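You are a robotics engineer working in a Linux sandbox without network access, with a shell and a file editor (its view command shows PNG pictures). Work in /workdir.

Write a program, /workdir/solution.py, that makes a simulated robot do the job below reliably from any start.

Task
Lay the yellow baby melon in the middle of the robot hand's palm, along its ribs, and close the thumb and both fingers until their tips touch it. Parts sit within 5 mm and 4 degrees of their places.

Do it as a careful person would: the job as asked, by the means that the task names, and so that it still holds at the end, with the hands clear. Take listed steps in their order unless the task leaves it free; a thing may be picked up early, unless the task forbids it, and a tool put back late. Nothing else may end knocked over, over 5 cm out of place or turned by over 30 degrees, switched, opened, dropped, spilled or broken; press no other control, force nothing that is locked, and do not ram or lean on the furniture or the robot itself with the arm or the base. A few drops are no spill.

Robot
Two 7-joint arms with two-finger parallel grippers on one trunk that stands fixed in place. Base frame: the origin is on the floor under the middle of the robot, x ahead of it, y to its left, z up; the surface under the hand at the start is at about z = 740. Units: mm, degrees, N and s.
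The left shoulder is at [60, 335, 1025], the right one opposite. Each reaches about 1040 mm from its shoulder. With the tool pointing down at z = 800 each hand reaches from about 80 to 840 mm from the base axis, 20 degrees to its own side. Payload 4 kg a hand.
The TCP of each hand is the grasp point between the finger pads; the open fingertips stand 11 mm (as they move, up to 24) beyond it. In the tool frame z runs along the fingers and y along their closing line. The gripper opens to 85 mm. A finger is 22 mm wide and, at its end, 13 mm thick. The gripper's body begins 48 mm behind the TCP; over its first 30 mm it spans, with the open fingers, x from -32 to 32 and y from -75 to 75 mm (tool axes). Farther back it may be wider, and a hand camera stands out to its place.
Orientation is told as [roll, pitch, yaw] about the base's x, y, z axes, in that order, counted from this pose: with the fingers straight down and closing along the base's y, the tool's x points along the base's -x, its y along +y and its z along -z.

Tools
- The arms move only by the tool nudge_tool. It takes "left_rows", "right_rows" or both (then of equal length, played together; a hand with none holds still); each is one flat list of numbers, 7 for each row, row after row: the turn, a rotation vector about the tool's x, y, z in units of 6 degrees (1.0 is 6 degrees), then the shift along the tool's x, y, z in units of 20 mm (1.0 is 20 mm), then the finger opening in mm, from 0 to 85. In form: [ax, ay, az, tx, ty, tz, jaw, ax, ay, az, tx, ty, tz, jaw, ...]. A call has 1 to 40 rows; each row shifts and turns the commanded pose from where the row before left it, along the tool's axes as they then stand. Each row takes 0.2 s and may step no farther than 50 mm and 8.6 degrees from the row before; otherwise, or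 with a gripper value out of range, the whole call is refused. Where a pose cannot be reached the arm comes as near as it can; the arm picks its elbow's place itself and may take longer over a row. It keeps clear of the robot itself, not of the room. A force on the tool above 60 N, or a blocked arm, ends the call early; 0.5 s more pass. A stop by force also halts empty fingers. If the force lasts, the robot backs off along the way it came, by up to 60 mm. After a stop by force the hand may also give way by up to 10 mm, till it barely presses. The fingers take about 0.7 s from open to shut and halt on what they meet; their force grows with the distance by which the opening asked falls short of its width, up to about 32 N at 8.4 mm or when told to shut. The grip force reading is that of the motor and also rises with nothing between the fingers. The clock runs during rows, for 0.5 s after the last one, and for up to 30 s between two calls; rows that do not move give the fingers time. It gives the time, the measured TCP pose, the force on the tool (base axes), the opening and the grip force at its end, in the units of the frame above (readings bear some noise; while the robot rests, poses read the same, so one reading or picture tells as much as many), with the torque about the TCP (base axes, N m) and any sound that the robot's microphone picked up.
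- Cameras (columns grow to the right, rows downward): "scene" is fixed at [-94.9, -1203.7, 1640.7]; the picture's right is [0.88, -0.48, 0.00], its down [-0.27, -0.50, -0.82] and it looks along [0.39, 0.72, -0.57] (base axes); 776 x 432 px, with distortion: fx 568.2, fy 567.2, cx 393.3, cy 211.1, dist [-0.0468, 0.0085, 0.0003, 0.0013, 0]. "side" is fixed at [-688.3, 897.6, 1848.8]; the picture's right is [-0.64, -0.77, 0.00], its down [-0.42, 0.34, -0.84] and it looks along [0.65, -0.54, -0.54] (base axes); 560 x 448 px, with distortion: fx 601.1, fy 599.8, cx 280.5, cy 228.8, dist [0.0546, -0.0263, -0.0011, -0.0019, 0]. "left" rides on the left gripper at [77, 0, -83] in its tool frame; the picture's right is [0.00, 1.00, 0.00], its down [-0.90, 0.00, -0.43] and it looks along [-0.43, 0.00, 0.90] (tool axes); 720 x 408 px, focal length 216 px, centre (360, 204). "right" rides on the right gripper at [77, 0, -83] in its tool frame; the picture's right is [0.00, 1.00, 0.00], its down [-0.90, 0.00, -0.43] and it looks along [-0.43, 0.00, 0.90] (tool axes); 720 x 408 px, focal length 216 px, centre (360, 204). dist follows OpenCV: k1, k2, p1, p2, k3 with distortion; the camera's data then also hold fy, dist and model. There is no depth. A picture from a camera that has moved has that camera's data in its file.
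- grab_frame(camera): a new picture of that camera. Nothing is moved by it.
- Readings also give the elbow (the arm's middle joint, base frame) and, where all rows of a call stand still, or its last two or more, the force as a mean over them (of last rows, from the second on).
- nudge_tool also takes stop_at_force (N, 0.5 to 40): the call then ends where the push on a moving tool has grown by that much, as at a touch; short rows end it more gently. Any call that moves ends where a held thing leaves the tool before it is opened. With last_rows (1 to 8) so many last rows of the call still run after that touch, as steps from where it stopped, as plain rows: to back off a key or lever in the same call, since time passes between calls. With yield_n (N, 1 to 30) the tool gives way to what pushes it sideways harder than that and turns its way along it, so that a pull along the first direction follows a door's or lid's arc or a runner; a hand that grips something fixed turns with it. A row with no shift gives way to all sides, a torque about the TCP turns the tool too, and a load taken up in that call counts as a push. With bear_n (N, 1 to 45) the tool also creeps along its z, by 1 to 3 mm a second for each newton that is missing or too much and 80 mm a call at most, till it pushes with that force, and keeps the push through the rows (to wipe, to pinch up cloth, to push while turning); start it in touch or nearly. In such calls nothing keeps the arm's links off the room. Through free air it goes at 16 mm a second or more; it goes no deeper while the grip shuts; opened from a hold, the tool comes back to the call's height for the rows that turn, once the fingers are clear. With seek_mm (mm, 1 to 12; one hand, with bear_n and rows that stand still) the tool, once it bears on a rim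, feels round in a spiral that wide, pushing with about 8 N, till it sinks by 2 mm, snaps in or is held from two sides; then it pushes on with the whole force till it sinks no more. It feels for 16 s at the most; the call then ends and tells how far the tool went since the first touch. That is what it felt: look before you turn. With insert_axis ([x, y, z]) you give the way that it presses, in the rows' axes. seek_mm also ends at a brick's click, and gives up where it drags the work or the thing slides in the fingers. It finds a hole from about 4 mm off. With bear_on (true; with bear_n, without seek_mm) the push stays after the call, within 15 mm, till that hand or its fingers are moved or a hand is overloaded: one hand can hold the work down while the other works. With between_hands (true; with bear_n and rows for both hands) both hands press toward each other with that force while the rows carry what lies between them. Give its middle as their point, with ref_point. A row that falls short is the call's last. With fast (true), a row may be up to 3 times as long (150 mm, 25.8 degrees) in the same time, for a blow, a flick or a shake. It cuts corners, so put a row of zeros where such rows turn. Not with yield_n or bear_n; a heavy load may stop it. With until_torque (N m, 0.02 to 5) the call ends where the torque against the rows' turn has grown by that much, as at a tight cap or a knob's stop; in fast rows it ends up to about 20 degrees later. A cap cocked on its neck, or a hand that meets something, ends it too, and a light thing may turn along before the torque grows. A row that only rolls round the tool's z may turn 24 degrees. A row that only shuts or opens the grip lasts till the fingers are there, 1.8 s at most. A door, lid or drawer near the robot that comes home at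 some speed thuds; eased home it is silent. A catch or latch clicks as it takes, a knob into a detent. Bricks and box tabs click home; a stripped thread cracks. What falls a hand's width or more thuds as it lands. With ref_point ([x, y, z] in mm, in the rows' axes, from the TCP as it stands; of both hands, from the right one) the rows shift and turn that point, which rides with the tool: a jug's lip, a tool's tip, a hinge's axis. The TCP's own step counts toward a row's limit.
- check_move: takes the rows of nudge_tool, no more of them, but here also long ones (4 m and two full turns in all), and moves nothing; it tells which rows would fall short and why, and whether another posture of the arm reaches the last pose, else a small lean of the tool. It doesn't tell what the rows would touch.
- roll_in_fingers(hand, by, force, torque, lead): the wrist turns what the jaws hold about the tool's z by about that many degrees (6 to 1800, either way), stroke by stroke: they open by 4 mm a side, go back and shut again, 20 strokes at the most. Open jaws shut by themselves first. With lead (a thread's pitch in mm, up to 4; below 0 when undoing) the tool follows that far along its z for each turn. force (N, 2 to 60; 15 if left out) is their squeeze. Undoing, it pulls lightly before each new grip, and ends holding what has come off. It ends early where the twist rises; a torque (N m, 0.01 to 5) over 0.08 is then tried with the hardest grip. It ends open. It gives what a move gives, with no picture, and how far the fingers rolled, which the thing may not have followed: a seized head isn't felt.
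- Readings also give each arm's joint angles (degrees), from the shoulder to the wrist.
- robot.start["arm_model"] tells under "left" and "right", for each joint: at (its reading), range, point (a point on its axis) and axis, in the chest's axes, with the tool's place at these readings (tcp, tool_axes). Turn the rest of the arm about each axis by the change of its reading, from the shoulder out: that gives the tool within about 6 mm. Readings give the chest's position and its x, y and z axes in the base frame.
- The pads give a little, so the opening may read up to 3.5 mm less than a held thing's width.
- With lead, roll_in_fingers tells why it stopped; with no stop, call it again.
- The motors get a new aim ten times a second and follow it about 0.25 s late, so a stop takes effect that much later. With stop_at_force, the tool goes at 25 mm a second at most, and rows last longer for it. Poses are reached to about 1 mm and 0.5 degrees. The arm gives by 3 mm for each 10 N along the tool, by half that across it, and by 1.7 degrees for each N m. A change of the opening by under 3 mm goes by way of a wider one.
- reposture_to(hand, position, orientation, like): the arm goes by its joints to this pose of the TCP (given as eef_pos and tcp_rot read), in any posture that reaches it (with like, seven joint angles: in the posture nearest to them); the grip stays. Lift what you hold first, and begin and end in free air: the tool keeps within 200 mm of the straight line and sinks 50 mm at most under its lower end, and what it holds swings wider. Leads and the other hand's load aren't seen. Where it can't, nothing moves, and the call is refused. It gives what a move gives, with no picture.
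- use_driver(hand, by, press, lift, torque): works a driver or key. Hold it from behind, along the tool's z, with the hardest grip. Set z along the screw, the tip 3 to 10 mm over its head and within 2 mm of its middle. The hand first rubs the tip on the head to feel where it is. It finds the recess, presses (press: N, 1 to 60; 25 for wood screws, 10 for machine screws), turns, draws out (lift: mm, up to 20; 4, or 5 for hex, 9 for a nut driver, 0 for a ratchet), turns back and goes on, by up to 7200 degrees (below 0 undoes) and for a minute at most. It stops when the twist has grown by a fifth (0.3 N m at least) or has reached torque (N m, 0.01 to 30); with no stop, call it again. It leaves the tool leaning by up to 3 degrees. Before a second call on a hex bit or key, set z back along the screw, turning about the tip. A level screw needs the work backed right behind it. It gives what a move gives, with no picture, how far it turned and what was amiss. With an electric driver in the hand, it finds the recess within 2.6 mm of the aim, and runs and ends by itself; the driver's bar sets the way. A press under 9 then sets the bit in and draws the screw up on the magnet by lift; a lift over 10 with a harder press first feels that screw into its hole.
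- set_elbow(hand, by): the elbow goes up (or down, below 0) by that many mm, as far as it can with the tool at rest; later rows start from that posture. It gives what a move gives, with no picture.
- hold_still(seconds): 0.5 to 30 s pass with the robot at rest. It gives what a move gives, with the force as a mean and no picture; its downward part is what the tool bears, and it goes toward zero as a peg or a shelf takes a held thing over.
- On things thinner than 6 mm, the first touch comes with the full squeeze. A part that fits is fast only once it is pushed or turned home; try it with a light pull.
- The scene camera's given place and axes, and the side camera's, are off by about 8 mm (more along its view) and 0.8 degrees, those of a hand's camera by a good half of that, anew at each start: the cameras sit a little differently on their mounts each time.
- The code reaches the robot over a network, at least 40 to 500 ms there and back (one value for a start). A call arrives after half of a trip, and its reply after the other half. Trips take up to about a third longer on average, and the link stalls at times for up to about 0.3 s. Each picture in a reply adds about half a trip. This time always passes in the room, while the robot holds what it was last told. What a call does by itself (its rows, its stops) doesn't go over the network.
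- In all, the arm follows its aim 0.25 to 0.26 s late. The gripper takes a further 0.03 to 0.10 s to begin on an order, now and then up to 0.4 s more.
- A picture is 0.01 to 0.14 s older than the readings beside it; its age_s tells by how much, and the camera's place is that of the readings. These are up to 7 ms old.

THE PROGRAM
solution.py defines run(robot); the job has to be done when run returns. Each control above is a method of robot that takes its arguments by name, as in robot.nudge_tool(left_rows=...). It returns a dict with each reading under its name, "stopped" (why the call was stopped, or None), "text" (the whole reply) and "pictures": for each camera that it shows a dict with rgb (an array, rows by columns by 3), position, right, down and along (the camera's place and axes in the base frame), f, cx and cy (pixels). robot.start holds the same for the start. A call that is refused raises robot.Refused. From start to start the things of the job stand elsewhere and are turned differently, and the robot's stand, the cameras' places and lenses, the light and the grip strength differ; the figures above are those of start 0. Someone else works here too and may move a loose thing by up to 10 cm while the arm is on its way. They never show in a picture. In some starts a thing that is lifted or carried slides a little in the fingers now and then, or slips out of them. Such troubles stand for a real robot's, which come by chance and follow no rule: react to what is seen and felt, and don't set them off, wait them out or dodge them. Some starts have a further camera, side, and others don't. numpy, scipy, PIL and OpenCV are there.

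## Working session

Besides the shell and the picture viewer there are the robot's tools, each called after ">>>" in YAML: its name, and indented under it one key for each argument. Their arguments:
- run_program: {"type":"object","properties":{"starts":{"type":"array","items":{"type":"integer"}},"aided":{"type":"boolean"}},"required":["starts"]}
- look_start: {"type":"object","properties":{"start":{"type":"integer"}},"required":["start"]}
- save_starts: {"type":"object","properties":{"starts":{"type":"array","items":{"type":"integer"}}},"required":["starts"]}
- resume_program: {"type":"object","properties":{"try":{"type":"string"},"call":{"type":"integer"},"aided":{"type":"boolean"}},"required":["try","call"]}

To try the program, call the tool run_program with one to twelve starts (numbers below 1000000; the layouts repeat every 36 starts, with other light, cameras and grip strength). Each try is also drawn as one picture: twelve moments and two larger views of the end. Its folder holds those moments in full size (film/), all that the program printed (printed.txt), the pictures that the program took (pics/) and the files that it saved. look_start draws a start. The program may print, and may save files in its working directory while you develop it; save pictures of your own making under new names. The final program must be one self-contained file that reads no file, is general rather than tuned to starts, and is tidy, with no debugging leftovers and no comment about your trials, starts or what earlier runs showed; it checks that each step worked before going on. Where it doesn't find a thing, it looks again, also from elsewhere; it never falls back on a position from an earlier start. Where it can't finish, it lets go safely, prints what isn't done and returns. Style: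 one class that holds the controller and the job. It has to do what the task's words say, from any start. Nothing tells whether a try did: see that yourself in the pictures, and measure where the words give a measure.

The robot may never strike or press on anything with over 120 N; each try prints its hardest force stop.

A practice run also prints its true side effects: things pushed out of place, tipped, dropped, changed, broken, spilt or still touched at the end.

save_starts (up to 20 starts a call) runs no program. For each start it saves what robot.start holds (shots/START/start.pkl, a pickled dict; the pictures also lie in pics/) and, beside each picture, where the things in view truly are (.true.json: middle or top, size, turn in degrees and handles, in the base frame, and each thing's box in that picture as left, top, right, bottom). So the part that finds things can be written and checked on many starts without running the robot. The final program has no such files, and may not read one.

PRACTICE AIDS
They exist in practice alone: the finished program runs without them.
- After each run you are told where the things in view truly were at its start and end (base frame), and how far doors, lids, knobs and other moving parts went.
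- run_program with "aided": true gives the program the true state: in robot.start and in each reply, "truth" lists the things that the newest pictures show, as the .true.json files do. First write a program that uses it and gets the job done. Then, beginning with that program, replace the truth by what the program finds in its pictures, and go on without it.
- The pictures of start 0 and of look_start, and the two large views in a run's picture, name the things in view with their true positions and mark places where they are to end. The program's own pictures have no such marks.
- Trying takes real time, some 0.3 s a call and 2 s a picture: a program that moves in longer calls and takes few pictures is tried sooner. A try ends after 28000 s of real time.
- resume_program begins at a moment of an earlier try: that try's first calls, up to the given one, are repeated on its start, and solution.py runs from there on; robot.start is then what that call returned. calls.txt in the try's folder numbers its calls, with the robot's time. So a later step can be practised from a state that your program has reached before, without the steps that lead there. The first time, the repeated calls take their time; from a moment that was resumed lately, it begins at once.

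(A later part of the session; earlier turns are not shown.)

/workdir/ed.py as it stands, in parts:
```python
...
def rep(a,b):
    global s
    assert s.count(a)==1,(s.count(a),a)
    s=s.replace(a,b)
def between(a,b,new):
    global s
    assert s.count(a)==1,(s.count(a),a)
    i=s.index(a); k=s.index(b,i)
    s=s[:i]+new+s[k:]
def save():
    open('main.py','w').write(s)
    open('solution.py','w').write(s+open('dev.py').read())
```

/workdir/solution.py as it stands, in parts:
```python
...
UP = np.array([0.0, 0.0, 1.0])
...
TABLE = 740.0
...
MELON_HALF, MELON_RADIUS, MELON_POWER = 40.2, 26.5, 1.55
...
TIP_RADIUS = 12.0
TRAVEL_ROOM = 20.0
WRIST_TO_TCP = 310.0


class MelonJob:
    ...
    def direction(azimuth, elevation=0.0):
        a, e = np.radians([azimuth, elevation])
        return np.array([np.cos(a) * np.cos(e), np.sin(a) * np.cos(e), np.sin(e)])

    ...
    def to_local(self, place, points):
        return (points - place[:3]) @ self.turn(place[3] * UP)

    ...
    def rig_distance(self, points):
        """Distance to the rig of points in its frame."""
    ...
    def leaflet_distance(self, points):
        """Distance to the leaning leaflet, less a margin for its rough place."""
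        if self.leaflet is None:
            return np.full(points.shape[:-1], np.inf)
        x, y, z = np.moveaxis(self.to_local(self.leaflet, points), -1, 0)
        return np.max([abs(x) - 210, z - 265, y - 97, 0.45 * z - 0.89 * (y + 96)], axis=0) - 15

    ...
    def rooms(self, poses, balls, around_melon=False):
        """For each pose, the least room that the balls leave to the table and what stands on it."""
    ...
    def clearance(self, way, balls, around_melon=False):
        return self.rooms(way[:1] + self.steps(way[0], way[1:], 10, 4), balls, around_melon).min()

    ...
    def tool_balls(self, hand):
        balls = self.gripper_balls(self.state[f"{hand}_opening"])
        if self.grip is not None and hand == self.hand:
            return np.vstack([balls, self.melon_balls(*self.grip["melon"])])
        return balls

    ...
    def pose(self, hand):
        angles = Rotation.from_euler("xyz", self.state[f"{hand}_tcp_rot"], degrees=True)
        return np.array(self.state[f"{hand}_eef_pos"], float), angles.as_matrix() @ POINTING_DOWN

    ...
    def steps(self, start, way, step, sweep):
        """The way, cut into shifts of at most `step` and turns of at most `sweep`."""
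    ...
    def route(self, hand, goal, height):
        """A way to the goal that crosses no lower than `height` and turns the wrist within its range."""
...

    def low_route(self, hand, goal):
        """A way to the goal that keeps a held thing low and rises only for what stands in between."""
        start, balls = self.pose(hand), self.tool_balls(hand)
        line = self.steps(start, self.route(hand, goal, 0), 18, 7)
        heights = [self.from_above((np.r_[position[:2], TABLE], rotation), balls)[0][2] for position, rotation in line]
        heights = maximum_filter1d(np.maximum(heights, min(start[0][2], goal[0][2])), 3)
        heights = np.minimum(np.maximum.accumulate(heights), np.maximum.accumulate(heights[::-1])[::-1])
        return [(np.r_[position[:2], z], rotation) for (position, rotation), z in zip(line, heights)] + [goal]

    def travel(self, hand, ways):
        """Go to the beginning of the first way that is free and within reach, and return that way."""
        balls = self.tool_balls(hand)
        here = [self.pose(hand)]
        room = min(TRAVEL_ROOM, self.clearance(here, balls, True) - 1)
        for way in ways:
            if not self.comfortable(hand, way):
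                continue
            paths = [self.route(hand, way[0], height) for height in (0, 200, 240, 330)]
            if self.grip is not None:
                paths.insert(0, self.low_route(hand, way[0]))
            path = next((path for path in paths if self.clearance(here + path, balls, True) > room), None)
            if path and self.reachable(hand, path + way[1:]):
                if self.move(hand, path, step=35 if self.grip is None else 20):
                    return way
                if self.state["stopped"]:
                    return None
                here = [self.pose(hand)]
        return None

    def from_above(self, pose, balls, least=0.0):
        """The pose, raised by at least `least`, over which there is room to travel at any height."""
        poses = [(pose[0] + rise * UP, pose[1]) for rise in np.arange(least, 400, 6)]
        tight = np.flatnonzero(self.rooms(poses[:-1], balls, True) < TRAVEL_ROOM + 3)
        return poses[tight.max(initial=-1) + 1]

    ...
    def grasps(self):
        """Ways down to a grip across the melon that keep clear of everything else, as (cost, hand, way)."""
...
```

```bash
cd /workdir && sed -n 330,660p main.py
```

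```text
        return view["origin"] + view["axes"] @ mount[3:], view["axes"] @ self.turn(mount[:3])

    def project(self, view, points, mount=None):
        origin, axes = self.camera(view, mount)
        seen = (points - origin) @ axes
        return view["f"] * seen[..., :2] / np.maximum(seen[..., 2:], 1e-3) + view["middle"]

    @staticmethod
    def inside(view, pixels):
        return ((pixels > 1) & (pixels < [view["rgb"].shape[1] - 2, view["last row"]])).all(-1)

    @staticmethod
    def sample(image, pixels):
        return map_coordinates(image, [pixels[..., 1], pixels[..., 0]], order=1, mode="nearest")

    def look_around(self, hand, target):
        """Pictures of the target from above and from two sides."""
        self.make_room(hand)
        self.set_jaw(hand, WIDE)
        bearing = self.bearing(hand, target)
        views = []
        for side in (-1, 0, 1) if self.wrist_twist(hand, self.pose(hand)) < 0 else (1, 0, -1):
            heading = bearing + 180 + 85 * side
            ways = []
            for back, distance in product((0.2, 0.45, -0.15, 0.75, -0.45), (150, 190, 250)):
                up = UP - back * self.direction(bearing) + (-0.22 if side else 0.25) * self.direction(heading)
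                ways.append([(target + distance * up / norm(up), self.attitude(heading, up))])
            if self.travel(hand, ways):
                views.append(self.look(hand))
        return views

    def overview(self, hand):
        """Add a picture across the whole table, taken from the parking place, to the first ones."""
        position, rotation = self.parking_pose(hand)
        azimuths = -np.sign(position[1]) * np.array([30, 45, 15])
        ways = [[(position, self.attitude(azimuth + 180, self.direction(azimuth + 180, elevation)))]
                for elevation, azimuth in product((40, 55), azimuths)]
        if self.travel(hand, ways):
            self.first_views.append(self.look(hand))
            self.travel(hand, [[(position, rotation)]])

    def survey(self):
        """Yield pictures of the table, strip by strip."""
        for y, x in product((100, 350, -150, -400), (400, 550)):
            spot = np.array([x, y, TABLE + 330.0])
            hand = self.better_hand(spot)
            self.make_room(hand)
            self.set_jaw(hand, WIDE)
            if self.travel(hand, [[(spot, self.attitude(heading))] for heading in (90, 270)]):
                yield self.look(hand)

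    def search(self, views, bright, dark, xs, ys, yaws):
        """Score and place at which a pattern of bright and dark points fits best. A miss counts more than a hit."""
        pattern = np.array(bright + dark, float)
        weights = np.r_[np.full(len(bright), 0.5 / len(bright)), np.full(len(dark), -0.5 / len(dark))]
        grid = np.array(list(product(xs, ys, [TABLE])))
        images = [cv2.GaussianBlur(np.clip(np.log((view["rgb"][..., 2] + 5) / (view["table"][2] + 5)) / 0.35 - 1.2,
                                           -1, 1), (0, 0), 2) for view in views]
        scores = np.zeros((len(yaws), len(grid)))
        for (k, yaw), (view, image) in product(enumerate(yaws), zip(views, images)):
            pixels = self.project(view, grid[:, None] + pattern @ self.turn(yaw * UP).T)
            seen = self.inside(view, pixels)
            pixels = np.rint(pixels * seen[..., None]).astype(int)
            scores[k] += (image[pixels[..., 1], pixels[..., 0]] * seen) @ weights - 0.45 * seen @ abs(weights)
        k, cell = np.unravel_index(scores.argmax(), scores.shape)
        return scores.max(), np.r_[grid[cell], yaws[k]]

    # The leaflet and the rig

    def find_leaflet(self):
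        """Note where the leaflet stands, so that the arms keep clear of it."""
        bright = [(x, -96 + z / 2, z) for x in (-195, -100, 0, 100, 195) for z in (15, 15, 125, 240)]
        dark = [(x, y, 0) for x in (-190, -95, 0, 95, 190) for y in (-115, -150)]
        dark += [(x, -96 + z / 2, z) for x in (-232, 232) for z in (0, 20, 40)]
        score, place = self.search(self.first_views, bright, dark, np.arange(300, 1000, 15), np.arange(-750, 750, 15),
                                   np.arange(-180, 1, 6))
        self.leaflet = place if score > 0.3 else None

    def rig_pattern(self):
        bright = [(x, y, PAD[2]) for x in (-32, 0, 32) for y in (-19, 0, 19)]
        bright += [(x, y, PLATE[2]) for x in (-50, 50) for y in (-64, 64)]
        dark = [(x, y, 0) for x in (-78, 78) for y in (-60, 0, 60)] + [(x, y, 0) for x in (-50, 50) for y in (-95, 95)]
        dark += [(-23, 105, 110), (23, 105, 110), (-41, -105, 110), (41, -105, 110)]
        for x, side in DIGITS.values():
            bright += [(x, side * 71, 86)] + [(x, side * 105, 112)] * 2
            dark += [(x, side * 48, 86), (x, side * 90, 93), (x, side * 130, 110)]
        return bright, dark

    def rig_edges(self, view, rig, mount, slack):
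        """Points on the outlines of pad and plate, with the pixels and normals of their edges in the picture."""
        outline = []
        for (x, y, z), side, k in product((PAD, PLATE), (-1, 1), np.linspace(-0.88, 0.88, 16)):
            outline += [(side * x, k * y, z, side, 0, 0), (k * x, side * y, z, 0, side, 0)]
        points, outward = np.hsplit(np.array(outline), 2)
        rays = self.to_local(rig, self.camera(view, mount)[0]) - points
        rays /= norm(rays, axis=1, keepdims=True)
        unhidden = self.rig_distance(points[:, None] + rays[:, None] * np.arange(10, 160, 5.0)[:, None]).min(1) > 2
        pixels, along, beyond = (self.project(view, self.to_world(rig, points + offset), mount)
                                 for offset in (0, np.cross(outward, UP), outward))
        normals = (along - pixels)[:, ::-1] * [1, -1]
        normals *= (np.sign(np.sum(normals * (beyond - pixels), axis=1)) / norm(normals, axis=1))[:, None]
        seen = unhidden & self.inside(view, pixels)
        points, pixels, normals = points[seen], pixels[seen], normals[seen]

        offsets = np.arange(-26, 26.01, 0.125)
        grey = cv2.GaussianBlur(view["rgb"].min(2), (0, 0), 0.7)
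        profiles = self.sample(grey, pixels[:, None] + offsets[:, None] * normals[:, None])
        falls, offsets = profiles[:, :-16] - profiles[:, 16:], offsets[8:-8]
        contrast = falls / (profiles[:, :-16] + 10)
        each = np.arange(len(points))
        shifts = np.array(list(product(range(-slack, slack + 1), repeat=2))) @ normals.T
        shift = shifts[np.maximum(contrast, 0)[each, np.searchsorted(offsets, shifts)].sum(1).argmax()]
        away = abs(offsets - shift[:, None])
        best = np.where(away < 3, falls, -np.inf).argmax(1)
        found = (contrast[each, best] > 0.18) & (away[each, best] < 2.8)
        return points[found], (pixels + offsets[best, None] * normals)[found], normals[found], len(points)

    def fit_rig(self, views, rig, advance):
        """Rig and camera mount that agree with the edges, and the share of the outline that they explain.

        The fit begins with the camera sitting `advance` farther along its view than it is said to.
        """
        values = np.r_[rig, np.zeros(5), advance, 0, 0]
        for slack, scale in ((14, 1.5), (6, 0.7), (0, 0.4), (0, 0.4)):
            edges = [self.rig_edges(view, values[:4], values[4:10], slack) for view in views]

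            def misses(x):
                return np.concatenate([
                    np.sum((self.project(view, self.to_world(x[:4], points), x[4:10]) - pixels) * normals, axis=1)
                    + np.where(points[:, 2] > PLATE[2], x[10], x[11])
                    for view, (points, pixels, normals, _) in zip(views, edges)])

            def residuals(x):
                miss = misses(x) / scale
                expected = np.r_[x[4:7] / 0.4, x[7:10] / [5, 5, 10], (x[2] - TABLE) / 2.5, x[10:] / 0.6]
                return np.r_[0.3 * miss / (1 + miss ** 2) ** 0.25, expected]

            values = least_squares(residuals, values).x
        return values[:4], values[4:10], (abs(misses(values)) < 0.8).sum() / max(1, sum(edge[3] for edge in edges))

    def measure_rig(self, hand, flips=(0,)):
        """Measure the rig from close by, and with it how this hand's camera sits."""
        views = self.look_around(hand, self.to_world(self.rig, [0, 0, PAD[2]]))
        if len(views) < 2:
            return False
        x, y, _, yaw = self.rig
        near = np.arange(-18, 19, 3)
        yaws = [yaw + flip + step for flip in flips for step in range(-12, 13)]
        rough = self.search(views, *self.rig_pattern(), x + near, y + near, yaws)[1]
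        fits = [self.fit_rig(views, rough, advance) for advance in (0, 11, -11, 22, -22)]
        rig, mount, share = max(fits, key=lambda fit: fit[2])
        if share < 0.65:
            return False
        self.mounts[hand] = mount
        yaw = self.search(views, *self.rig_pattern(), rig[:1], rig[1:2], rig[3] + np.array(flips))[1][3]
        self.rig = np.r_[rig[:3], yaw]
        return True

    def calibrated(self, hand):
        return hand in self.mounts or self.measure_rig(hand)

    def spot_rig(self, view):
        return self.search([view], *self.rig_pattern(), np.arange(200, 760, 10), np.arange(-500, 510, 10),
                           np.arange(-180, 180, 10))

    def find_rig(self):
        """Measure the rig where the first pictures show it best, or else where a survey of the table does."""
        spots = [spot for view in self.first_views for spot in self.sightings(view)]
        melon = [min(spots, key=lambda spot: spot[0])[1]] if spots else []
        first = sorted((self.spot_rig(view) for view in self.first_views if view["name"] in HANDS),
                       key=lambda found: -found[0])
        for score, rig in chain(first[:2], map(self.spot_rig, self.survey())):
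            if score < 0.15:
                continue
            self.rig = rig
            for hand in sorted(HANDS, key=lambda hand: self.strain(hand, rig[:3], *melon)):
                if self.measure_rig(hand, (0, 180)):
                    self.hand = hand
                    return
        raise RuntimeError("the robot hand was not found")

    def digit_angle(self, views, name):
        """The angle at which the digit's round tip stands out best in the pictures."""
        angles = np.arange(0, 96.1, 0.5)
        _, knuckles, tips = np.moveaxis([self.digit(name, angle) for angle in angles], 1, 0)
        knuckles, tips = self.to_world(self.rig, knuckles), self.to_world(self.rig, tips)
        arc = np.radians(np.arange(-80, 81, 10))[:, None, None]
        scores = np.zeros(len(angles))
        for view in views:
            rays = tips - self.camera(view)[0]
            across = np.cross(rays, tips - knuckles)
            ahead = np.cross(across, rays)
            rim = (np.cos(arc) * ahead / norm(ahead, axis=1, keepdims=True)
                   + np.sin(arc) * across / norm(across, axis=1, keepdims=True))
            blue = np.log(cv2.GaussianBlur(view["rgb"][..., 2], (0, 0), 0.8) + 20)
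            within, beyond = (self.sample(blue, self.project(view, tips + rim * (TIP_RADIUS + d))) for d in (-2, 2))
            scores += np.clip(within - beyond, -0.2, 0.7).mean(0)
        angle = angles[scores.argmax()]
        return angle if angle > 20 else 0.0

    # The melon

    @staticmethod
    def yellow_blobs(view):
        """How yellow each pixel is, and the labels, boxes and middles of the clearly yellow patches."""
        red, green, blue = np.moveaxis(cv2.GaussianBlur(view["rgb"], (0, 0), 0.6), -1, 0)
        yellow = np.maximum(red - blue * float((view["table"][0] + 1) / (view["table"][2] + 1)), 0)
        mask = (yellow > 0.5 * red + 8) & (green > 0.45 * red) & (red > 1.3 * view["table"][0])
        mask = cv2.morphologyEx(mask.astype(np.uint8), cv2.MORPH_OPEN, np.ones((3, 3)))
        return (yellow, *cv2.connectedComponentsWithStats(mask)[1:])

    def sightings(self, view):
        """Yellow patches of the melon's size, as (doubt, place). A bright surround, as in print, raises doubt."""
        _, labels, boxes, middles = self.yellow_blobs(view)
        origin, axes = self.camera(view)
        spots = []
        for label in range(1, len(boxes)):
            ray = np.r_[(middles[label] - view["middle"]) / view["f"], 1]
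            distance = view["f"] * np.sqrt(3400 * norm(ray) ** 3 / boxes[label, 4])
            ray = axes @ ray / norm(ray)
            to_table = (TABLE + MELON_RADIUS - origin[2]) / min(ray[2], -0.1)
            spot = origin + ray * min(distance, to_table)
            on_rig = self.rig is not None and self.rig_distance(self.to_local(self.rig, spot)) < 50
            if not on_rig:
                spot = origin + ray * to_table
            within_reach = spot[0] > 150 and min(norm(spot - self.shoulder(hand)) for hand in HANDS) < 900
            behind_leaflet = self.leaflet_distance(np.linspace(origin, spot, 60)).min() < -12
            if 0.75 < distance / norm(spot - origin) < 1.9 and within_reach and not behind_leaflet:
                patch = (labels == label).astype(np.uint8)
                surround = cv2.dilate(patch, np.ones((15, 15))) > cv2.dilate(patch, np.ones((7, 7)))
                bright = (view["rgb"][surround][:, 0] > 1.7 * view["table"][0]).mean()
                spots.append((bright + norm(spot - origin) / 10000, spot))
        return spots

    def tangent_planes(self, view, spot):
        """Planes (normal, offset) through the camera that graze the yellow outline around the spot."""
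        yellow, labels, boxes, middles = self.yellow_blobs(view)
        origin, axes = self.camera(view)
        size = view["f"] * 50 / norm(spot - origin)
        near = (norm(middles - self.project(view, spot), axis=1) < size) & (boxes[:, 4] > 0.02 * size ** 2)
        mask = (near[labels] & (labels > 0)).astype(np.uint8)
        if not mask.any():
            return np.zeros((0, 4))
        level = cv2.dilate(yellow * mask, np.ones((5, 5)))
        share = np.where(level > 0, yellow / np.maximum(level, 1), 0).astype(np.float32)
        rows, columns = np.nonzero(cv2.resize(share, None, fx=3, fy=3) > 0.5)
        pixels = (np.c_[columns, rows] - 1) / 3 - view["middle"]
        outward = np.array([self.direction(angle)[:2] for angle in range(0, 360, 10)])
        normals = np.c_[outward, -(pixels @ outward.T).max(0) / view["f"]] @ axes.T
        normals /= norm(normals, axis=1, keepdims=True)
        return np.c_[normals, normals @ origin]

    @staticmethod
    def melon_reach(normals, axis):
        """How far the melon reaches from its middle in these directions."""
        along = np.minimum(abs(normals @ axis), 1)
        return ((MELON_HALF * along) ** MELON_POWER
                + (MELON_RADIUS * np.sqrt(1 - along ** 2)) ** MELON_POWER) ** (1 / MELON_POWER)

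    def shortfall(self, planes, centre, axis):
        """How far the outline stays inside that of a melon in this place."""
        return planes[:, :3] @ centre + self.melon_reach(planes[:, :3], axis) - planes[:, 3]

    def fit_melon(self, views, spot):
        """Middle and axis of the melon near the spot, or None."""
        planes = np.vstack([self.tangent_planes(view, spot) for view in views])
        if len(planes) < 72:
            return None

        def residuals(x):
            miss = self.shortfall(planes, x[:3], self.direction(*x[3:])) / 0.7
            hidden = np.sqrt(np.log1p(miss ** 2))
            return np.r_[np.where(miss > 0, hidden, miss / (1 + miss ** 2) ** 0.25), np.arctan(x[4] / 10) * 3]

        starts = [(yaw, 0) for yaw in range(0, 360, 60)] + [(0, 80)]
        best = min((least_squares(residuals, np.r_[spot, start]) for start in starts), key=lambda fit: fit.cost).x
        centre, axis = best[:3], self.direction(*best[3:])
        if (abs(self.shortfall(planes, centre, axis)) < 1.4).mean() < 0.6 or centre[2] < TABLE + MELON_RADIUS - 10:
            return None
        return centre, axis if abs(axis[2]) > 0.12 else self.direction(best[3])

    def measure_melon(self, spot):
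        """Look at the spot from close by and follow the melon till it is measured; False if it is not there."""
        for _ in range(4):
            hand = self.better_hand(spot, self.rig[:3])
            if self.strain(self.hand, spot) > 200 and self.calibrated(hand):
                self.hand = hand
            views = self.look_around(self.hand, spot)
            spots = [place for view in views[::-1] for _, place in self.sightings(view)]
            if not spots:
                return False
            nearest = min(norm(place - spot) for place in spots)
            seen = next(place for place in spots if norm(place - spot) < nearest + 100)
            self.melon = self.fit_melon(views, seen)
            if self.melon is not None and norm(self.melon[0] - spot) < 40:
                if self.in_palm():
                    self.angles = {name: self.digit_angle(views, name) for name in DIGITS}
                return True
            spot = seen if self.melon is None else self.melon[0]
        return False

    def find_melon(self, views, hint=None):
        """Measure the melon: first at the hint, then where the pictures or a survey of the table show it."""
        if hint is not None and self.measure_melon(hint):
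            return
        for group in chain([views], ([view] for view in self.survey())):
            spots = sorted((spot for view in group for spot in self.sightings(view)), key=lambda spot: spot[0])
            if any(self.measure_melon(place) for doubt, place in spots[:2] if doubt < 0.9):
                return
        raise RuntimeError("the melon was not found")

    def still_there(self):
        """Whether a new picture shows the melon where it was measured: a shift shows on two opposite sides."""
        misses = self.shortfall(self.tangent_planes(self.look(self.hand), self.melon[0]), *self.melon)
        if len(misses) == 0:
            return False
        return np.minimum(-misses, np.roll(misses, len(misses) // 2)).max() < 3.5 and abs(np.median(misses)) < 3.5

    def in_palm(self):
        return norm(self.to_local(self.rig, self.melon[0]) - SEAT) < 25

    def seated(self, shift, turn):
        """Whether the melon lies in the middle of the palm and along the ribs, within these limits."""
        centre, axis = self.melon
        x, y, z = self.to_local(self.rig, centre) - SEAT
        along, across, rise = abs(axis @ self.turn(self.rig[3] * UP))
        return np.hypot(x, y) < shift and abs(z) < 6 and np.degrees(np.arctan2(across, along)) < turn and rise < 0.17

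    def gap(self, name):
        """The distance between the digit's tip and the melon."""
        centre, axis = self.melon
```

```bash
cd /workdir && sed -n 660,980p main.py
```

```text
        centre, axis = self.melon
        tip = self.to_world(self.rig, self.digit(name, self.angles[name])[2])
        normals = np.array([self.direction(a, e) for a in range(0, 360, 4) for e in range(-20, 90, 3)])
        return (normals @ (tip - centre) - self.melon_reach(normals, axis)).max() - TIP_RADIUS

    # Laying the melon

    def palm_poses(self, centre, axis):
        """The two poses that put a melon, held like this in the tool frame, in its place."""
        held = np.column_stack([axis, [0, 1, 0], np.cross(axis, [0, 1, 0])])
        held *= [1, 1, 1] if held[2, 2] < 0 else [-1, 1, -1]
        rotations = [self.turn((self.rig[3] + flip) * UP) @ held.T for flip in (0, 180)]
        return [(self.to_world(self.rig, SEAT) - rotation @ centre, rotation) for rotation in rotations]

    def table_poses(self):
        """The nearest poses that put the held melon on the table with room all round it."""
        position, rotation = self.pose(self.hand)
        spots = np.array(list(product(range(320, 620, 30), range(-400, 420, 30), [TABLE + MELON_RADIUS])))
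        spots = spots[(self.rig_distance(self.to_local(self.rig, spots)) > 100) & (self.leaflet_distance(spots) > 130)]
        spots = spots[np.argsort(norm(spots - position, axis=1))]
        return [(spot - rotation @ self.grip["melon"][0], rotation) for spot in spots[:40:3]]

    def grasps(self):
        """Ways down to a grip across the melon that keep clear of everything else, as (cost, hand, way)."""
        centre, axis = self.melon
        ready, holding = self.gripper_balls(READY), self.gripper_balls(2 * MELON_RADIUS)
        side = np.cross(UP, axis) / norm(np.cross(UP, axis))
        options = []
        for toward, flip, lean, shift in product((1, -1), (1, -1), (0, 15, 25, 35, 45, 55, 65), (0, 8, 16)):
            up = self.turn(side * toward * lean) @ np.cross(axis, side)
            if up[2] < 0.4 or (lean > 45 and shift == 0):
                continue
            rotation = np.column_stack([np.cross(flip * side, -up), flip * side, -up])
            position = centre + toward * shift * axis + 3 * UP
            lowest = (position[2] + holding[:48, :3] @ rotation[2] - holding[:48, 3]).min()
            position[2] += np.clip(self.rig[2] + 10 - lowest, 0, 6)
            held = rotation.T @ (centre - position), rotation.T @ axis
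            melon = self.melon_balls(*held)
            way = [(position + 90 * up, rotation), (position, rotation)]
            way.insert(0, self.from_above(way[0], np.vstack([ready, melon])))
            lifted = [way[0], way[1], (position + 12 * up, rotation)]
            room = min(self.clearance(way, ready), self.clearance(way, holding), self.clearance(lifted, melon) + 4)
            cost = lean / 10 + shift / 5 + max(0, 9 - room) + 2 * max(0, -rotation[2, 0])
            for hand in HANDS if room > 2.5 + 3 * self.blocked else ():
                twist = max(0, abs(self.wrist_twist(hand, way[0])) - 90)
                regrip = not any(self.comfortable(hand, [pose]) for pose in self.palm_poses(*held))
                options.append((cost + twist / 100 + 4 * regrip, hand, way))
        return options

    def shoves(self):
        """Ways for the shut gripper to push the melon away from the rig, as (cost, hand, way)."""
        centre, axis = self.melon
        balls = self.gripper_balls(SHUT)
        options = []
        for azimuth in range(0, 360, 15):
            push = self.direction(azimuth)
            track = self.melon_balls(centre, axis)[:, :3] + np.arange(0, 71, 10)[:, None, None] * push
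            room = self.rig_distance(self.to_local(self.rig, track)).min(1)
            if room.min() < min(room[0], MELON_RADIUS) - 1 or track[-1, 1, 0] < min(centre[0], 280):
                continue
            behind = centre - (self.melon_reach(push, axis) + 32) * push
            for swing, lean, heading in product(range(-90, 91, 45), (10, 35, 60), range(0, 360, 90)):
                up = self.direction(azimuth + 180 + swing, 90 - lean)
                way = [(behind + offset, self.attitude(azimuth + heading, up))
                       for offset in (84 * up, 14 * up, 14 * up + 88 * push)]
                if self.clearance(way, balls) > 4 and self.clearance(way[:2], balls, True) > 0:
                    way.insert(0, self.from_above(way[0], balls))
                    options += [(lean / 10 - room[-1] / 10, hand, way) for hand in HANDS]
        return options

    def approach(self, options, opening):
        """Bring a hand to the beginning of the cheapest way within its reach, and return that way."""
        options = [(cost + 2 * (hand != self.hand), hand, way) for cost, hand, way in options
                   if self.comfortable(hand, way)]
        options.sort(key=lambda option: option[0])
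        for hand in dict.fromkeys(hand for _, hand, _ in options):
            if self.calibrated(hand):
                self.make_room(hand)
                self.set_jaw(hand, opening)
                way = self.travel(hand, [way for _, owner, way in options if owner == hand][:16])
                if way is not None:
                    self.hand = hand
                    return way
        return None

    def holding(self):
        return 42 < self.state[f"{self.hand}_opening"] < 62

    def back_out(self, hand, way):
        """Return to the beginning of a way that the tool is somewhere along."""
        poses = way[:1] + self.steps(way[0], way[1:], 10, 8)
        here = np.argmin([norm(position - self.pose(hand)[0]) for position, _ in poses])
        return self.move(hand, poses[max(here - 1, 0)::-1])

    def way_out(self, hand, way):
        """The way back from the end of this one, as far as the first pose with room around and above it."""
        poses, balls = [], self.tool_balls(hand)
        for pose in self.steps(way[-1], way[-2::-1], 8, 8):
            poses.append(pose)
            if self.from_above(pose, balls)[0][2] <= pose[0][2]:
                break
        return poses

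    def shove(self):
        """Push the melon out of a place where it cannot be gripped; return where it should be now."""
        way = None if self.in_palm() else self.approach(self.shoves(), SHUT)
        if way is None:
            raise RuntimeError("there is no free way to the melon")
        spot = self.melon[0]
        if self.move(self.hand, way[:3], step=5, stop_at_force=4):
            self.move(self.hand, way[3:], step=4, stop_at_force=6)
            spot = spot + self.pose(self.hand)[0] - way[2][0]
        self.back_out(self.hand, way)
        return spot

    def pick(self, way):
        """Go down the way, grip the melon and lift it; False if it has moved or is not in the fingers."""
        hand = self.hand
        if not (self.move(hand, way[:2], step=8, stop_at_force=8) and self.still_there()
                and self.move(hand, way[1:], step=5, stop_at_force=4) and self.still_there()):
            print("Something stopped the gripper." if self.state["stopped"] else "The melon is not where it was.")
            self.blocked += bool(self.state["stopped"]) and not self.in_palm()
            self.back_out(hand, way)
            return False
        centre, axis = self.melon
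        position, rotation = self.pose(hand)
        self.set_jaw(hand, SHUT)
        if not self.holding():
            print("The grip missed the melon.")
            self.set_jaw(hand, READY)
            self.back_out(hand, way)
            return False
        centre, axis = rotation.T @ (centre - position) * [1, 0, 1], rotation.T @ axis * [1, 0, 1]
        self.grip = {"melon": (centre, axis / norm(axis)), "way": way}
        self.melon, self.blocked = None, 0
        self.move(hand, self.way_out(hand, way))
        return self.holding()

    def set_down(self, pose):
        """Lower the held melon toward the pose till it rests, open the fingers and draw back along them."""
        hand = self.hand
        position, rotation = pose
        if self.move(hand, [(position + 24 * UP, rotation)], step=5, stop_at_force=5):
            self.move(hand, [(position + 22 * UP, rotation)], step=2)
        heights = []
        while self.holding() and len(heights) < 4:
            self.move(hand, [(position - 10 * UP, rotation)], step=1, stop_at_force=3)
            heights.append(self.pose(hand)[0][2] - position[2])
            if heights[-1] < 3 or (len(heights) > 1 and heights[-2] - heights[-1] < 1.5):
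                break
        self.grip = None
        self.set_jaw(hand, READY)
        self.move(hand, [(self.pose(hand)[0] - 90 * rotation[:, 2], rotation)], step=10)

    def lay(self):
        """Lay the melon in the palm or, where this grip cannot, in the open for a better one; return its place."""
        hand, balls = self.hand, self.tool_balls(self.hand)
        centre, axis = self.grip["melon"]
        goals = sorted(self.palm_poses(centre, axis),
                       key=lambda pose: abs(self.wrist_twist(hand, pose)) - 500 * pose[1][0, 2])
        way = self.travel(hand, ([self.from_above(goal, balls, 24), goal] for goal in goals + self.table_poses()))
        if not self.holding():
            return None
        if way is None:
            raise RuntimeError("there is no free way to the palm")
        self.set_down(way[-1])
        return way[-1][0] + way[-1][1] @ centre

    def after_slip(self):
        """Raise the empty hand while the melon comes to rest; return where to look for it first."""
        print("The melon slipped out of the fingers.")
        self.grip = None
        position, rotation = self.pose(self.hand)
        self.move(self.hand, [(np.r_[position[:2], max(position[2], TABLE + 190)], rotation)], step=10, still=8)
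        return np.r_[position[:2], TABLE + MELON_RADIUS]

    def seat_melon(self):
        """Pick and lay the melon till it is seen to lie right."""
        self.find_melon(self.first_views)
        for attempt in range(14):
            if self.seated(*((3.0, 2.8) if attempt < 6 else (3.8, 3.3))):
                return
            if self.in_palm():
                print("The melon does not lie right in the palm yet.")
            spot = self.melon[0]
            way = self.approach(self.grasps(), READY)
            if way is None:
                spot = self.shove()
            elif self.pick(way):
                spot = self.lay()
            if self.grip is not None:
                spot = self.after_slip()
            self.melon = None
            self.find_melon([], spot)
        raise RuntimeError("the melon does not lie right")

    # Closing the digits

    def push_pose(self, name, angle, heading, gap=0.0):
        """Pose at which the shut gripper's end meets the back of the digit's tip.

        Toward the end the contact creeps outward along the tip, so that friction cannot wedge it.
        """
        side = DIGITS[name][1]
        lean = max(0.0, 40 - angle * 40 / 45)
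        along = np.interp(angle, (62, 90), (33, 41)) * self.direction(side * 90, angle + 60)
        contact = self.digit(name, angle)[1] + along + (TIP_RADIUS + gap) * self.direction(side * 90, angle - 30)
        up = self.direction(side * 90, 90 - lean)
        position = contact + 22 * up + 8 * self.direction(side * 90, -lean)
        return self.to_world(self.rig, position), self.turn(self.rig[3] * UP) @ self.attitude(heading, up)

    def close_digit(self, name):
        """Push the digit round till the melon stops it, and draw back."""
        begin = max(0.0, self.angles[name] - 15)
        outward = self.direction(self.rig[3] + DIGITS[name][1] * 90)
        swept = np.append(np.arange(begin, 74, 3), 74)
        balls = self.gripper_balls(SHUT)
        ways = []
        for heading in (180, 0):
            behind = self.push_pose(name, begin, heading, 15)
            beside = (behind[0] + 25 * outward + 40 * UP, behind[1])
            ways.append([self.from_above(beside, balls), beside, behind]
                        + [self.push_pose(name, angle, heading) for angle in (begin, max(begin, 45), 90)])
        for hand in sorted(HANDS, key=lambda hand: self.stretch(hand, ways[0][2])):
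            self.make_room(hand)
            self.set_jaw(hand, SHUT)
            way = self.travel(hand, ways)
            if way is not None:
                break
        else:
            raise RuntimeError(f"the {name} is out of reach")
        heading = 180 if way is ways[0] else 0
        self.move(hand, way[1:2], step=15)
        poses = [self.push_pose(name, angle, heading) for angle in swept]
        angle = swept[-1]
        if self.move(hand, way[2:3] + poses, step=5, stop_at_force=12):
            while angle < 92 and not self.resisted(hand, outward):
                start = self.push_pose(name, angle, heading)
                angle += 1
                self.move(hand, [self.push_pose(name, angle, heading)], start=start, still=4)
        else:
            angle = swept[np.argmin([norm(pose[0] - self.pose(hand)[0]) for pose in poses])]
        self.angles[name] = angle
        position, rotation = self.pose(hand)
        clear = position - 14 * rotation[:, 2]
        self.move(hand, [(clear, rotation), self.from_above((clear + 15 * outward, rotation), balls, 10)], step=6)

    def resisted(self, hand, outward):
        """Whether the tool is pushed outward harder than a free digit would, by two readings."""
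        first = np.dot(self.state[f"{hand}_contact_force"], outward)
        if first < 1.8:
            return False
        self.state = self.robot.hold_still(seconds=0.8)
        return (first + np.dot(self.state[f"{hand}_contact_force"], outward)) / 2 > 2.3

    def close_hand(self):
        """Close the digits till pictures show each tip on the melon. The thumb gives way, so it is pressed twice."""
        apart = [*DIGITS, "thumb"]
        for _ in range(4):
            for name in apart:
                self.close_digit(name)
            if not self.measure_melon(self.to_world(self.rig, SEAT)) or not self.seated(4.5, 4):
                self.undone.insert(0, "keep the melon in the middle of the palm")
                raise RuntimeError("the melon is not seen in its place")
            apart = [name for name in DIGITS if self.gap(name) > 2.5]
            self.undone = [f"close the {name}" for name in apart]
            if not apart:
                return
        raise RuntimeError("not every tip stays on the melon")

    # The job

    def withdraw(self):
        """Put down whatever is still held and take both hands away."""
        if self.grip is not None and self.holding():
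            way = self.grip["way"]
            if self.travel(self.hand, [way]):
                self.move(self.hand, way[1:2], step=8, stop_at_force=8)
                self.set_down(way[-1])
            else:
                position, rotation = self.pose(self.hand)
                self.set_down((np.r_[position[:2], TABLE + MELON_RADIUS + 5], rotation))
        for hand in HANDS:
            self.park(hand)

    def run(self):
        try:
            for hand in HANDS:
                self.unwind(hand)
                self.overview(hand)
            self.find_leaflet()
            self.find_rig()
            self.seat_melon()
            self.undone.pop(0)
            self.close_hand()
        except (RuntimeError, self.robot.Refused) as trouble:
            print(f"Stopped: {trouble}. Not done: {', '.join(self.undone)}.")
        try:
            self.withdraw()
        except (RuntimeError, self.robot.Refused) as trouble:
            print(f"The hands are not parked: {trouble}.")
        if not self.undone:
            print("The melon lies in the palm, and the thumb and both fingers touch it.")


def run(robot):
    MelonJob(robot).run()
```

View /workdir/start0/pics/000_scene.png

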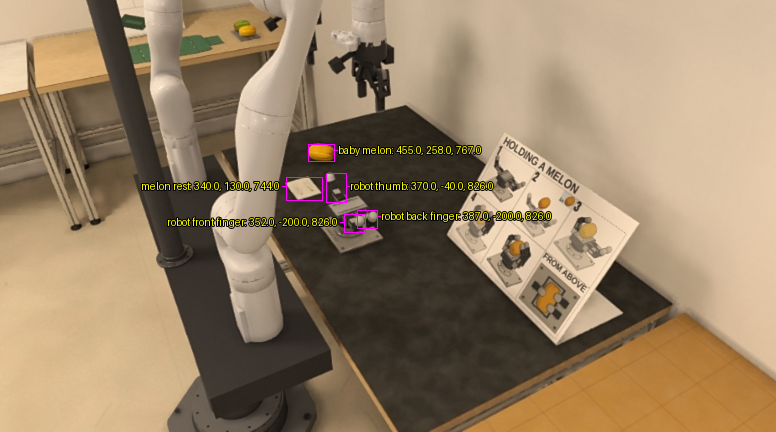

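```bash
cd /workdir && cat dev.py && cat scen.py && cat stage.py && cat o1.py t1.py sm.py ed.py && ls runs | tail -5
```

```text
import pickle, traceback
def run(robot):
    np.set_printoptions(suppress=True, precision=1, linewidth=200)
    log = open("log.txt", "w")
    def say(*a): print(*a, file=log, flush=True)
    T = {}
    def note(r):
        t = r.get("truth")
        if isinstance(t, dict): t = t["things"]
        for x in t or []: T[x["name"]] = x
    def tr():
        m = T.get("baby melon")
        return (m["centre"], m["yaw"], m["tilt"], [T.get("robot " + n, {}).get("now") for n in DIGITS]) if m else ""
    class Spy:
        Refused = robot.Refused
        start = robot.start
        n = 0; pics = 0
        def __getattr__(self, name):
            f = getattr(robot, name)
            def call(**k):
                Spy.n += 1
                try: r = f(**k)
                except robot.Refused as e:
                    say("     REFUSED", name, e); raise
                note(r)
                if name == "check_move": say("     check", r["text"][:150])
                elif name == "grab_frame":
                    Spy.pics += 1
                    pic = dict(r["pictures"][k["camera"]]); pic.update(truth=r.get("truth"), cam=k["camera"], before={a: b for a, b in job.state.items() if a not in ("pictures", "truth")})
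                    pickle.dump(pic, open("p%02d.pkl" % Spy.pics, "wb")); say("     pic", Spy.pics, tr())
                else:
                    h = k.get("hand") or ("left" if "left_rows" in k else "right" if "right_rows" in k else "")
                    if h: say("    ", Spy.n, "t", r["time"], h[0], len(k.get(h + "_rows", [])) // 7, r[h + "_eef_pos"], r[h + "_tcp_rot"], "F", r[h + "_contact_force"], "o", r[h + "_opening"], "j", [round(a) for a in r[h + "_joint angles"]], "e", round(r[h + "_elbow"][2]), (r["stopped"] or "")[:60], r.get("sound") or "", tr())
                    else: say("     hold", r["left_contact_force"], r["right_contact_force"])
                return r
            return call
    note(robot.start)
    job = MelonJob(Spy())
    def wrap(name, show):
        f = getattr(job, name)
        def g(*a, **k):
            if show is None: say(name, *a)
            r = f(*a, **k)
            if show: say(name, "->", show(r))
            return r
        setattr(job, name, g)
    def mel(m): return None if m is None else (m[0], round(float(np.degrees(np.arctan2(m[1][1], m[1][0]))), 1), round(float(np.degrees(np.arcsin(m[1][2]))), 1))
    for n in ("shove", "lay", "close_digit", "withdraw"): wrap(n, None)
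    wrap("fit_rig", lambda r: (r[0], r[1], round(r[2], 2)))
    wrap("fit_melon", mel); wrap("still_there", str); wrap("pick", str); wrap("lay", str)
    wrap("measure_melon", lambda r: (r, mel(job.melon), job.melon and job.to_local(job.rig, job.melon[0]), [float(a) for a in job.angles.values()]))
    wrap("gap", lambda r: round(float(r), 1))
    try: job.run()
    except Exception:
        traceback.print_exc(); say(traceback.format_exc())
    print("t", job.state["time"], "calls", Spy.n, "pics", Spy.pics)

SCEN = {  # layout melon xy -> (start spot in rig frame, yaw, push azimuth, push length)
    (455, 258): ((140, 0), 90, 180, 52),
    (485, 103): ((0, 195), 0, 270, 92),
    (439, 185): ((-140, 5), 90, 0, 52),
    (556, 148): ((0, -195), 0, 90, 92),
    (514, 126): ((45, 195), 150, 270, 85),
    (553, 270): ((145, -60), 60, 180, 52),
}
_seat = MelonJob.seat_melon
def seat(self):
    T = {t["name"]: t for t in self.robot.start["truth"]} if not isinstance(self.robot.start["truth"], dict) else {t["name"]: t for t in self.robot.start["truth"]["things"]}
    c = np.array(T["baby melon"]["centre"][:2])
    (x, y), yaw, az, L = SCEN[min(SCEN, key=lambda k: norm(c - k))]
    self.find_melon(self.first_views)
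    while not self.pick(self.approach(self.grasps(), READY)):
        self.grip = None; spot = self.melon[0] if self.melon else self.pose(self.hand)[0]; self.melon = None; self.find_melon([], spot)
    centre, axis = self.grip["melon"]
    spot = self.to_world(self.rig, [x, y, MELON_RADIUS])
    rots = [self.turn(yaw * UP) @ r for _, r in self.palm_poses(centre, axis)]
    goals = [(spot - r @ centre, r) for r in rots]
    balls = self.tool_balls(self.hand)
    way = self.travel(self.hand, [[self.from_above(g, balls, 24), g] for g in goals])
    self.set_down(way[-1])
    self.melon = (spot, self.direction(yaw))
    push = self.direction(az); balls = self.gripper_balls(SHUT)
    behind = spot - (self.melon_reach(push, self.melon[1]) + 24) * push
    opts = []
    for swing, lean, heading in product((0, -30, 30, 60, -60), (10, 35, 50), range(0, 360, 90)):
        up = self.direction(az + 180 + swing, 90 - lean)
        way = [(behind + o, self.attitude(az + heading, up)) for o in (84 * up, 14 * up, 14 * up + (L + 12) * push)]
        if self.clearance(way, balls) > 4:
            way.insert(0, self.from_above(way[0], balls)); opts += [(lean / 10 + abs(swing) / 30, h, way) for h in HANDS]
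    way = self.approach(opts, SHUT)
    self.move(self.hand, way[1:], step=3, stop_at_force=3); self.back_out(self.hand, way)
    print("SETUP DONE", self.robot.n, self.state["time"])
    self.melon = None
    _seat(self)
    raise RuntimeError("seated, test over")
MelonJob.seat_melon = seat

_lay = MelonJob.lay
def lay(self):
    if not getattr(self, "staged", False):
        self.staged = True
        real = self.palm_poses
        self.palm_poses = lambda *a: [(p + [900, 0, 0], r) for p, r in real(*a)]
        try: return _lay(self)
        finally: del self.palm_poses
    return _lay(self)
MelonJob.lay = lay
import pickle,time,types,sys,numpy as np
from t1 import truth
from main import *
np.set_printoptions(suppress=True,precision=2,linewidth=200)
def job(s):
    return MelonJob(types.SimpleNamespace(start=pickle.load(open(f'shots/{s}/start.pkl','rb'))))
if __name__=='__main__':
  for s in range(36):
    j=job(s); T=truth(s); t=time.time()
    sc=[]; o=j.search
    def w(*a):
        r=o(*a); sc.append(r); return r
    j.search=w
    j.find_leaflet(); L=T.get('leaflet')
    spots=sorted([(round(b,2),v['name'],(p-T['baby melon']['centre']).round().tolist()[:2]) for v in j.first_views for b,p in j.sightings(v)])
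    print(s,round(sc[0][0],2),sc[0][1]-np.r_[L['centre'][:2],740,L['yaw']] if L else ('?',sc[0][1]),round(time.time()-t,1),spots)
import pickle,json,glob,time
from per import *
from lib import rpy
def truth(s):
    th={}
    for f in glob.glob(f'shots/{s}/pics/*.true.json'):
        for t in json.load(open(f))['things']: th[t['name']]=t
    return th
def startviews(s):
    d=pickle.load(open(f'shots/{s}/start.pkl','rb'))
    return [mkview(d['pictures'][h],h,d[h+'_eef_pos'],rpy(*d[h+'_tcp_rot'])) for h in ('left','right')]
M={'left':np.zeros(6),'right':np.zeros(6)}
if __name__=='__main__':
  for s in range(36):
    V=startviews(s); C=np.array(truth(s)['robot thumb']['pivot'])-[0,46,76]
    t=time.time()
    sc,p=search(V,M,rig_template(),np.arange(203,750,10.),np.arange(-453,450,10.),np.arange(-177,180,10.),740,2)
    print(s,round(sc,2),p-np.r_[C,0],round(time.time()-t,1))
import glob,re,sys
for d in sorted(glob.glob(f'runs/{sys.argv[1]}_start*')):
    L=open(d+'/log.txt').read().splitlines(); out=[]; last=None; seen=False; ev=[]
    for l in L:
        m=re.search(r'\(\[([-\d., ]+)\], ([-\d.]+), (\d+), \[([-\d., ]+)\]\)$',l)
        if m: last=m.group(4); pos=m.group(1)+' '+m.group(2)
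        if l.startswith('close_digit') or l.startswith('withdraw'):
            if seen: out.append(last)
            seen=True
        if l.startswith('measure_melon'):
            k=re.findall(r'array\(\[([^\]]+)\]\), ([-\d.]+)?',l)
            ev.append('M(%s y%s)'%(re.sub(r'\s+','',k[1][0]),k[0][1]) if len(k)>1 else 'M-')
        elif l.startswith('fit_rig'): ev.append('R')
        elif l.startswith('pick -> False'): ev.append('nopick')
        elif l.startswith('shove'): ev.append('shove')
        elif 'left the tool' in l: ev.append('SLIP')
        elif 'REFUSED' in l: ev.append('REFUSED')
        elif 'would fall' in l: ev.append('x')
    print(d[5:],' '.join(ev)); print('      ',' | '.join(out))
s=open('main.py').read()
def rep(a,b):
    global s
    assert s.count(a)==1,(s.count(a),a)
    s=s.replace(a,b)
def between(a,b,new):
    global s
    assert s.count(a)==1,(s.count(a),a)
    i=s.index(a); k=s.index(b,i)
    s=s[:i]+new+s[k:]
def save():
    open('main.py','w').write(s)
    open('solution.py','w').write(s+open('dev.py').read())
027_start771903
027_start886420
027_start934567
027_start96543
027_start9871
```

```bash
cd /workdir && python - <<'E'
from ed import *
rep("TRAVEL_ROOM = 20.0\n", "TRAVEL_ROOM = 20.0\nHOVER = 15.0\nNEAR_EDGE = 200.0\n")
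between("    def low_route(self, hand, goal):", "    def travel(self, hand, ways):", '''    def low_route(self, hand, goal):
        """A way to the goal that keeps a held thing low: it bends round what stands in between, or else rises."""
        start, balls = self.pose(hand), self.tool_balls(hand)
        positions, rotations = map(np.array, zip(*self.steps(start, self.route(hand, goal, 0), 17, 7)))
        positions[:, 2] = min(start[0][2], goal[0][2])
        aside = np.cross(UP, goal[0] - start[0])
        bulge = np.sin(np.linspace(0, np.pi, len(positions) + 1)[1:, None]) * aside

        def cost(bend):
            points = positions + bend * bulge
            lack = TRAVEL_ROOM - self.rooms(zip(points, rotations), balls)
            return np.maximum([lack, NEAR_EDGE + 70 - points[:, 0]], 0).sum() + abs(bend) * norm(aside) / 20

        positions += min(np.linspace(-0.9, 0.9, 19), key=cost) * bulge
        line = self.steps(start, list(zip(positions, rotations)), 18, 7)
        heights = [self.from_above((np.r_[position[:2], TABLE], rotation), balls)[0][2] for position, rotation in line]
        heights = maximum_filter1d(np.maximum(heights, positions[0, 2]), 3)
        heights = np.minimum(np.maximum.accumulate(heights), np.maximum.accumulate(heights[::-1])[::-1])
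        return [(np.r_[position[:2], z], rotation) for (position, rotation), z in zip(line, heights)] + [goal]

''')
rep("within_reach = spot[0] > 150 and", "within_reach = spot[0] > NEAR_EDGE - 110 and")
between("    def table_poses(self):", "    def grasps(self):", '''    def entries(self, goals):
        """Ways that rise beside the robot hand and come in low over the pad, first those far from the table's edge."""
        balls = self.tool_balls(self.hand)
        outwards = [self.direction(self.rig[3] + end + swing) for end in (0, 180) for swing in (0, 25, -25, 45, -45)]
        for outward, (position, rotation) in product(sorted(outwards, key=lambda outward: -outward[0]), goals):
            way = [(position + HOVER * UP + reach * outward, rotation) for reach in (120, 0)]
            lowest = self.from_above((np.r_[way[0][0][:2], TABLE], rotation), balls)[0][2]
            if lowest < way[0][0][2] and self.clearance(way, balls) > 7:
                yield way + [(position, rotation)]

    def table_poses(self):
        """The nearest poses that put the held melon on the table with room all round it."""
        position, rotation = self.pose(self.hand)
        spots = np.array(list(product(range(320, 620, 30), range(-400, 420, 30), [TABLE + MELON_RADIUS])))
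        spots = spots[(self.rig_distance(self.to_local(self.rig, spots)) > 100) & (self.leaflet_distance(spots) > 130)]
        spots = spots[np.argsort(norm(spots - position, axis=1))]
        return [(spot - rotation @ self.grip["melon"][0], rotation) for spot in spots[:40:3]]

''')
save()
E
cp main_v6.py solution.py; cat o15.py | head -40; cat o16.py | head -60
```

```text
import glob,re,numpy as np
rows=[]
for d in sorted(glob.glob('runs/0*_start*')):
    try: L=open(d+'/log.txt').read().splitlines()
    except: continue
    for l in L:
        if l.startswith('fit_rig'):
            k=re.findall(r'array\(\[([^\]]+)\]\)',l); sh=re.findall(r'([\d.]+)\)*$',l)
            try: rows.append((d[5:],eval(k[0]),eval(k[1]),float(sh[0])))
            except Exception as e: print(l)
for r in sorted(rows,key=lambda r:r[3])[:25]: print(r)
u={r[0].split('_')[1]+str(round(r[2][3])):r[2] for r in rows if r[3]>0.8}
M=np.array(list(u.values())); print(len(M),M.mean(0).round(2),M.std(0).round(2),abs(M).max(0)); print(np.sort(M[:,5]))
print(np.percentile([r[3] for r in rows],[5,10,25,50,75,100]))
from o14 import *
import time
R={(370,-120):[0,2,3,12,14,24,27],(370,-70):[1,7,21],(370,-170):[4,5,16,33],(370,-220):[13],(370,-20):[19],(420,-70):[11,32],(420,-120):[15,17,23,25],(420,-170):[22,26,28],(420,-20):[18,30,31],(470,-220):[6,8],(470,-70):[9,10,20],(470,-170):[29],(470,-120):[34,35]}
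C={l:np.array(c) for c,ls in R.items() for l in ls}
rng=np.random.default_rng(int(sys.argv[1]))
ds=sorted(glob.glob('runs/019_*')+glob.glob('runs/02[01]_*'))[int(sys.argv[1])::2]
for d in ds:
    s=int(d.split('start')[1]); fs=sorted(f for f in glob.glob(d+'/pics/*.png') if '000_' not in f)[2:5]
    for pert in (0,1):
        views=[load(f) for f in fs]
        off=rng.normal(size=3)*[4,4,12]*pert; rot=rng.normal(size=3)*0.4*pert
        for v in views: v['origin']=v['origin']-v['axes']@off; v['axes']=v['axes']@J.turn(rot)
        near=np.arange(-18,19,3); c=C[s%36]+rng.uniform(-8,8,2)
        sc,r=J.search(views,*J.rig_pattern(),c[0]+near,c[1]+near,[f+a for f in (0,180) for a in range(-12,13)])
        t=time.process_time()
        fits=[J.fit_rig(views,r,a) for a in (0,11,-11,22,-22)]
        rig,mount,share=max(fits,key=lambda f:f[2])
        print(s,off.round(),rig-np.r_[C[s%36],740,0],mount,np.array([f[2] for f in fits]),round(time.process_time()-t,1),flush=True)
```

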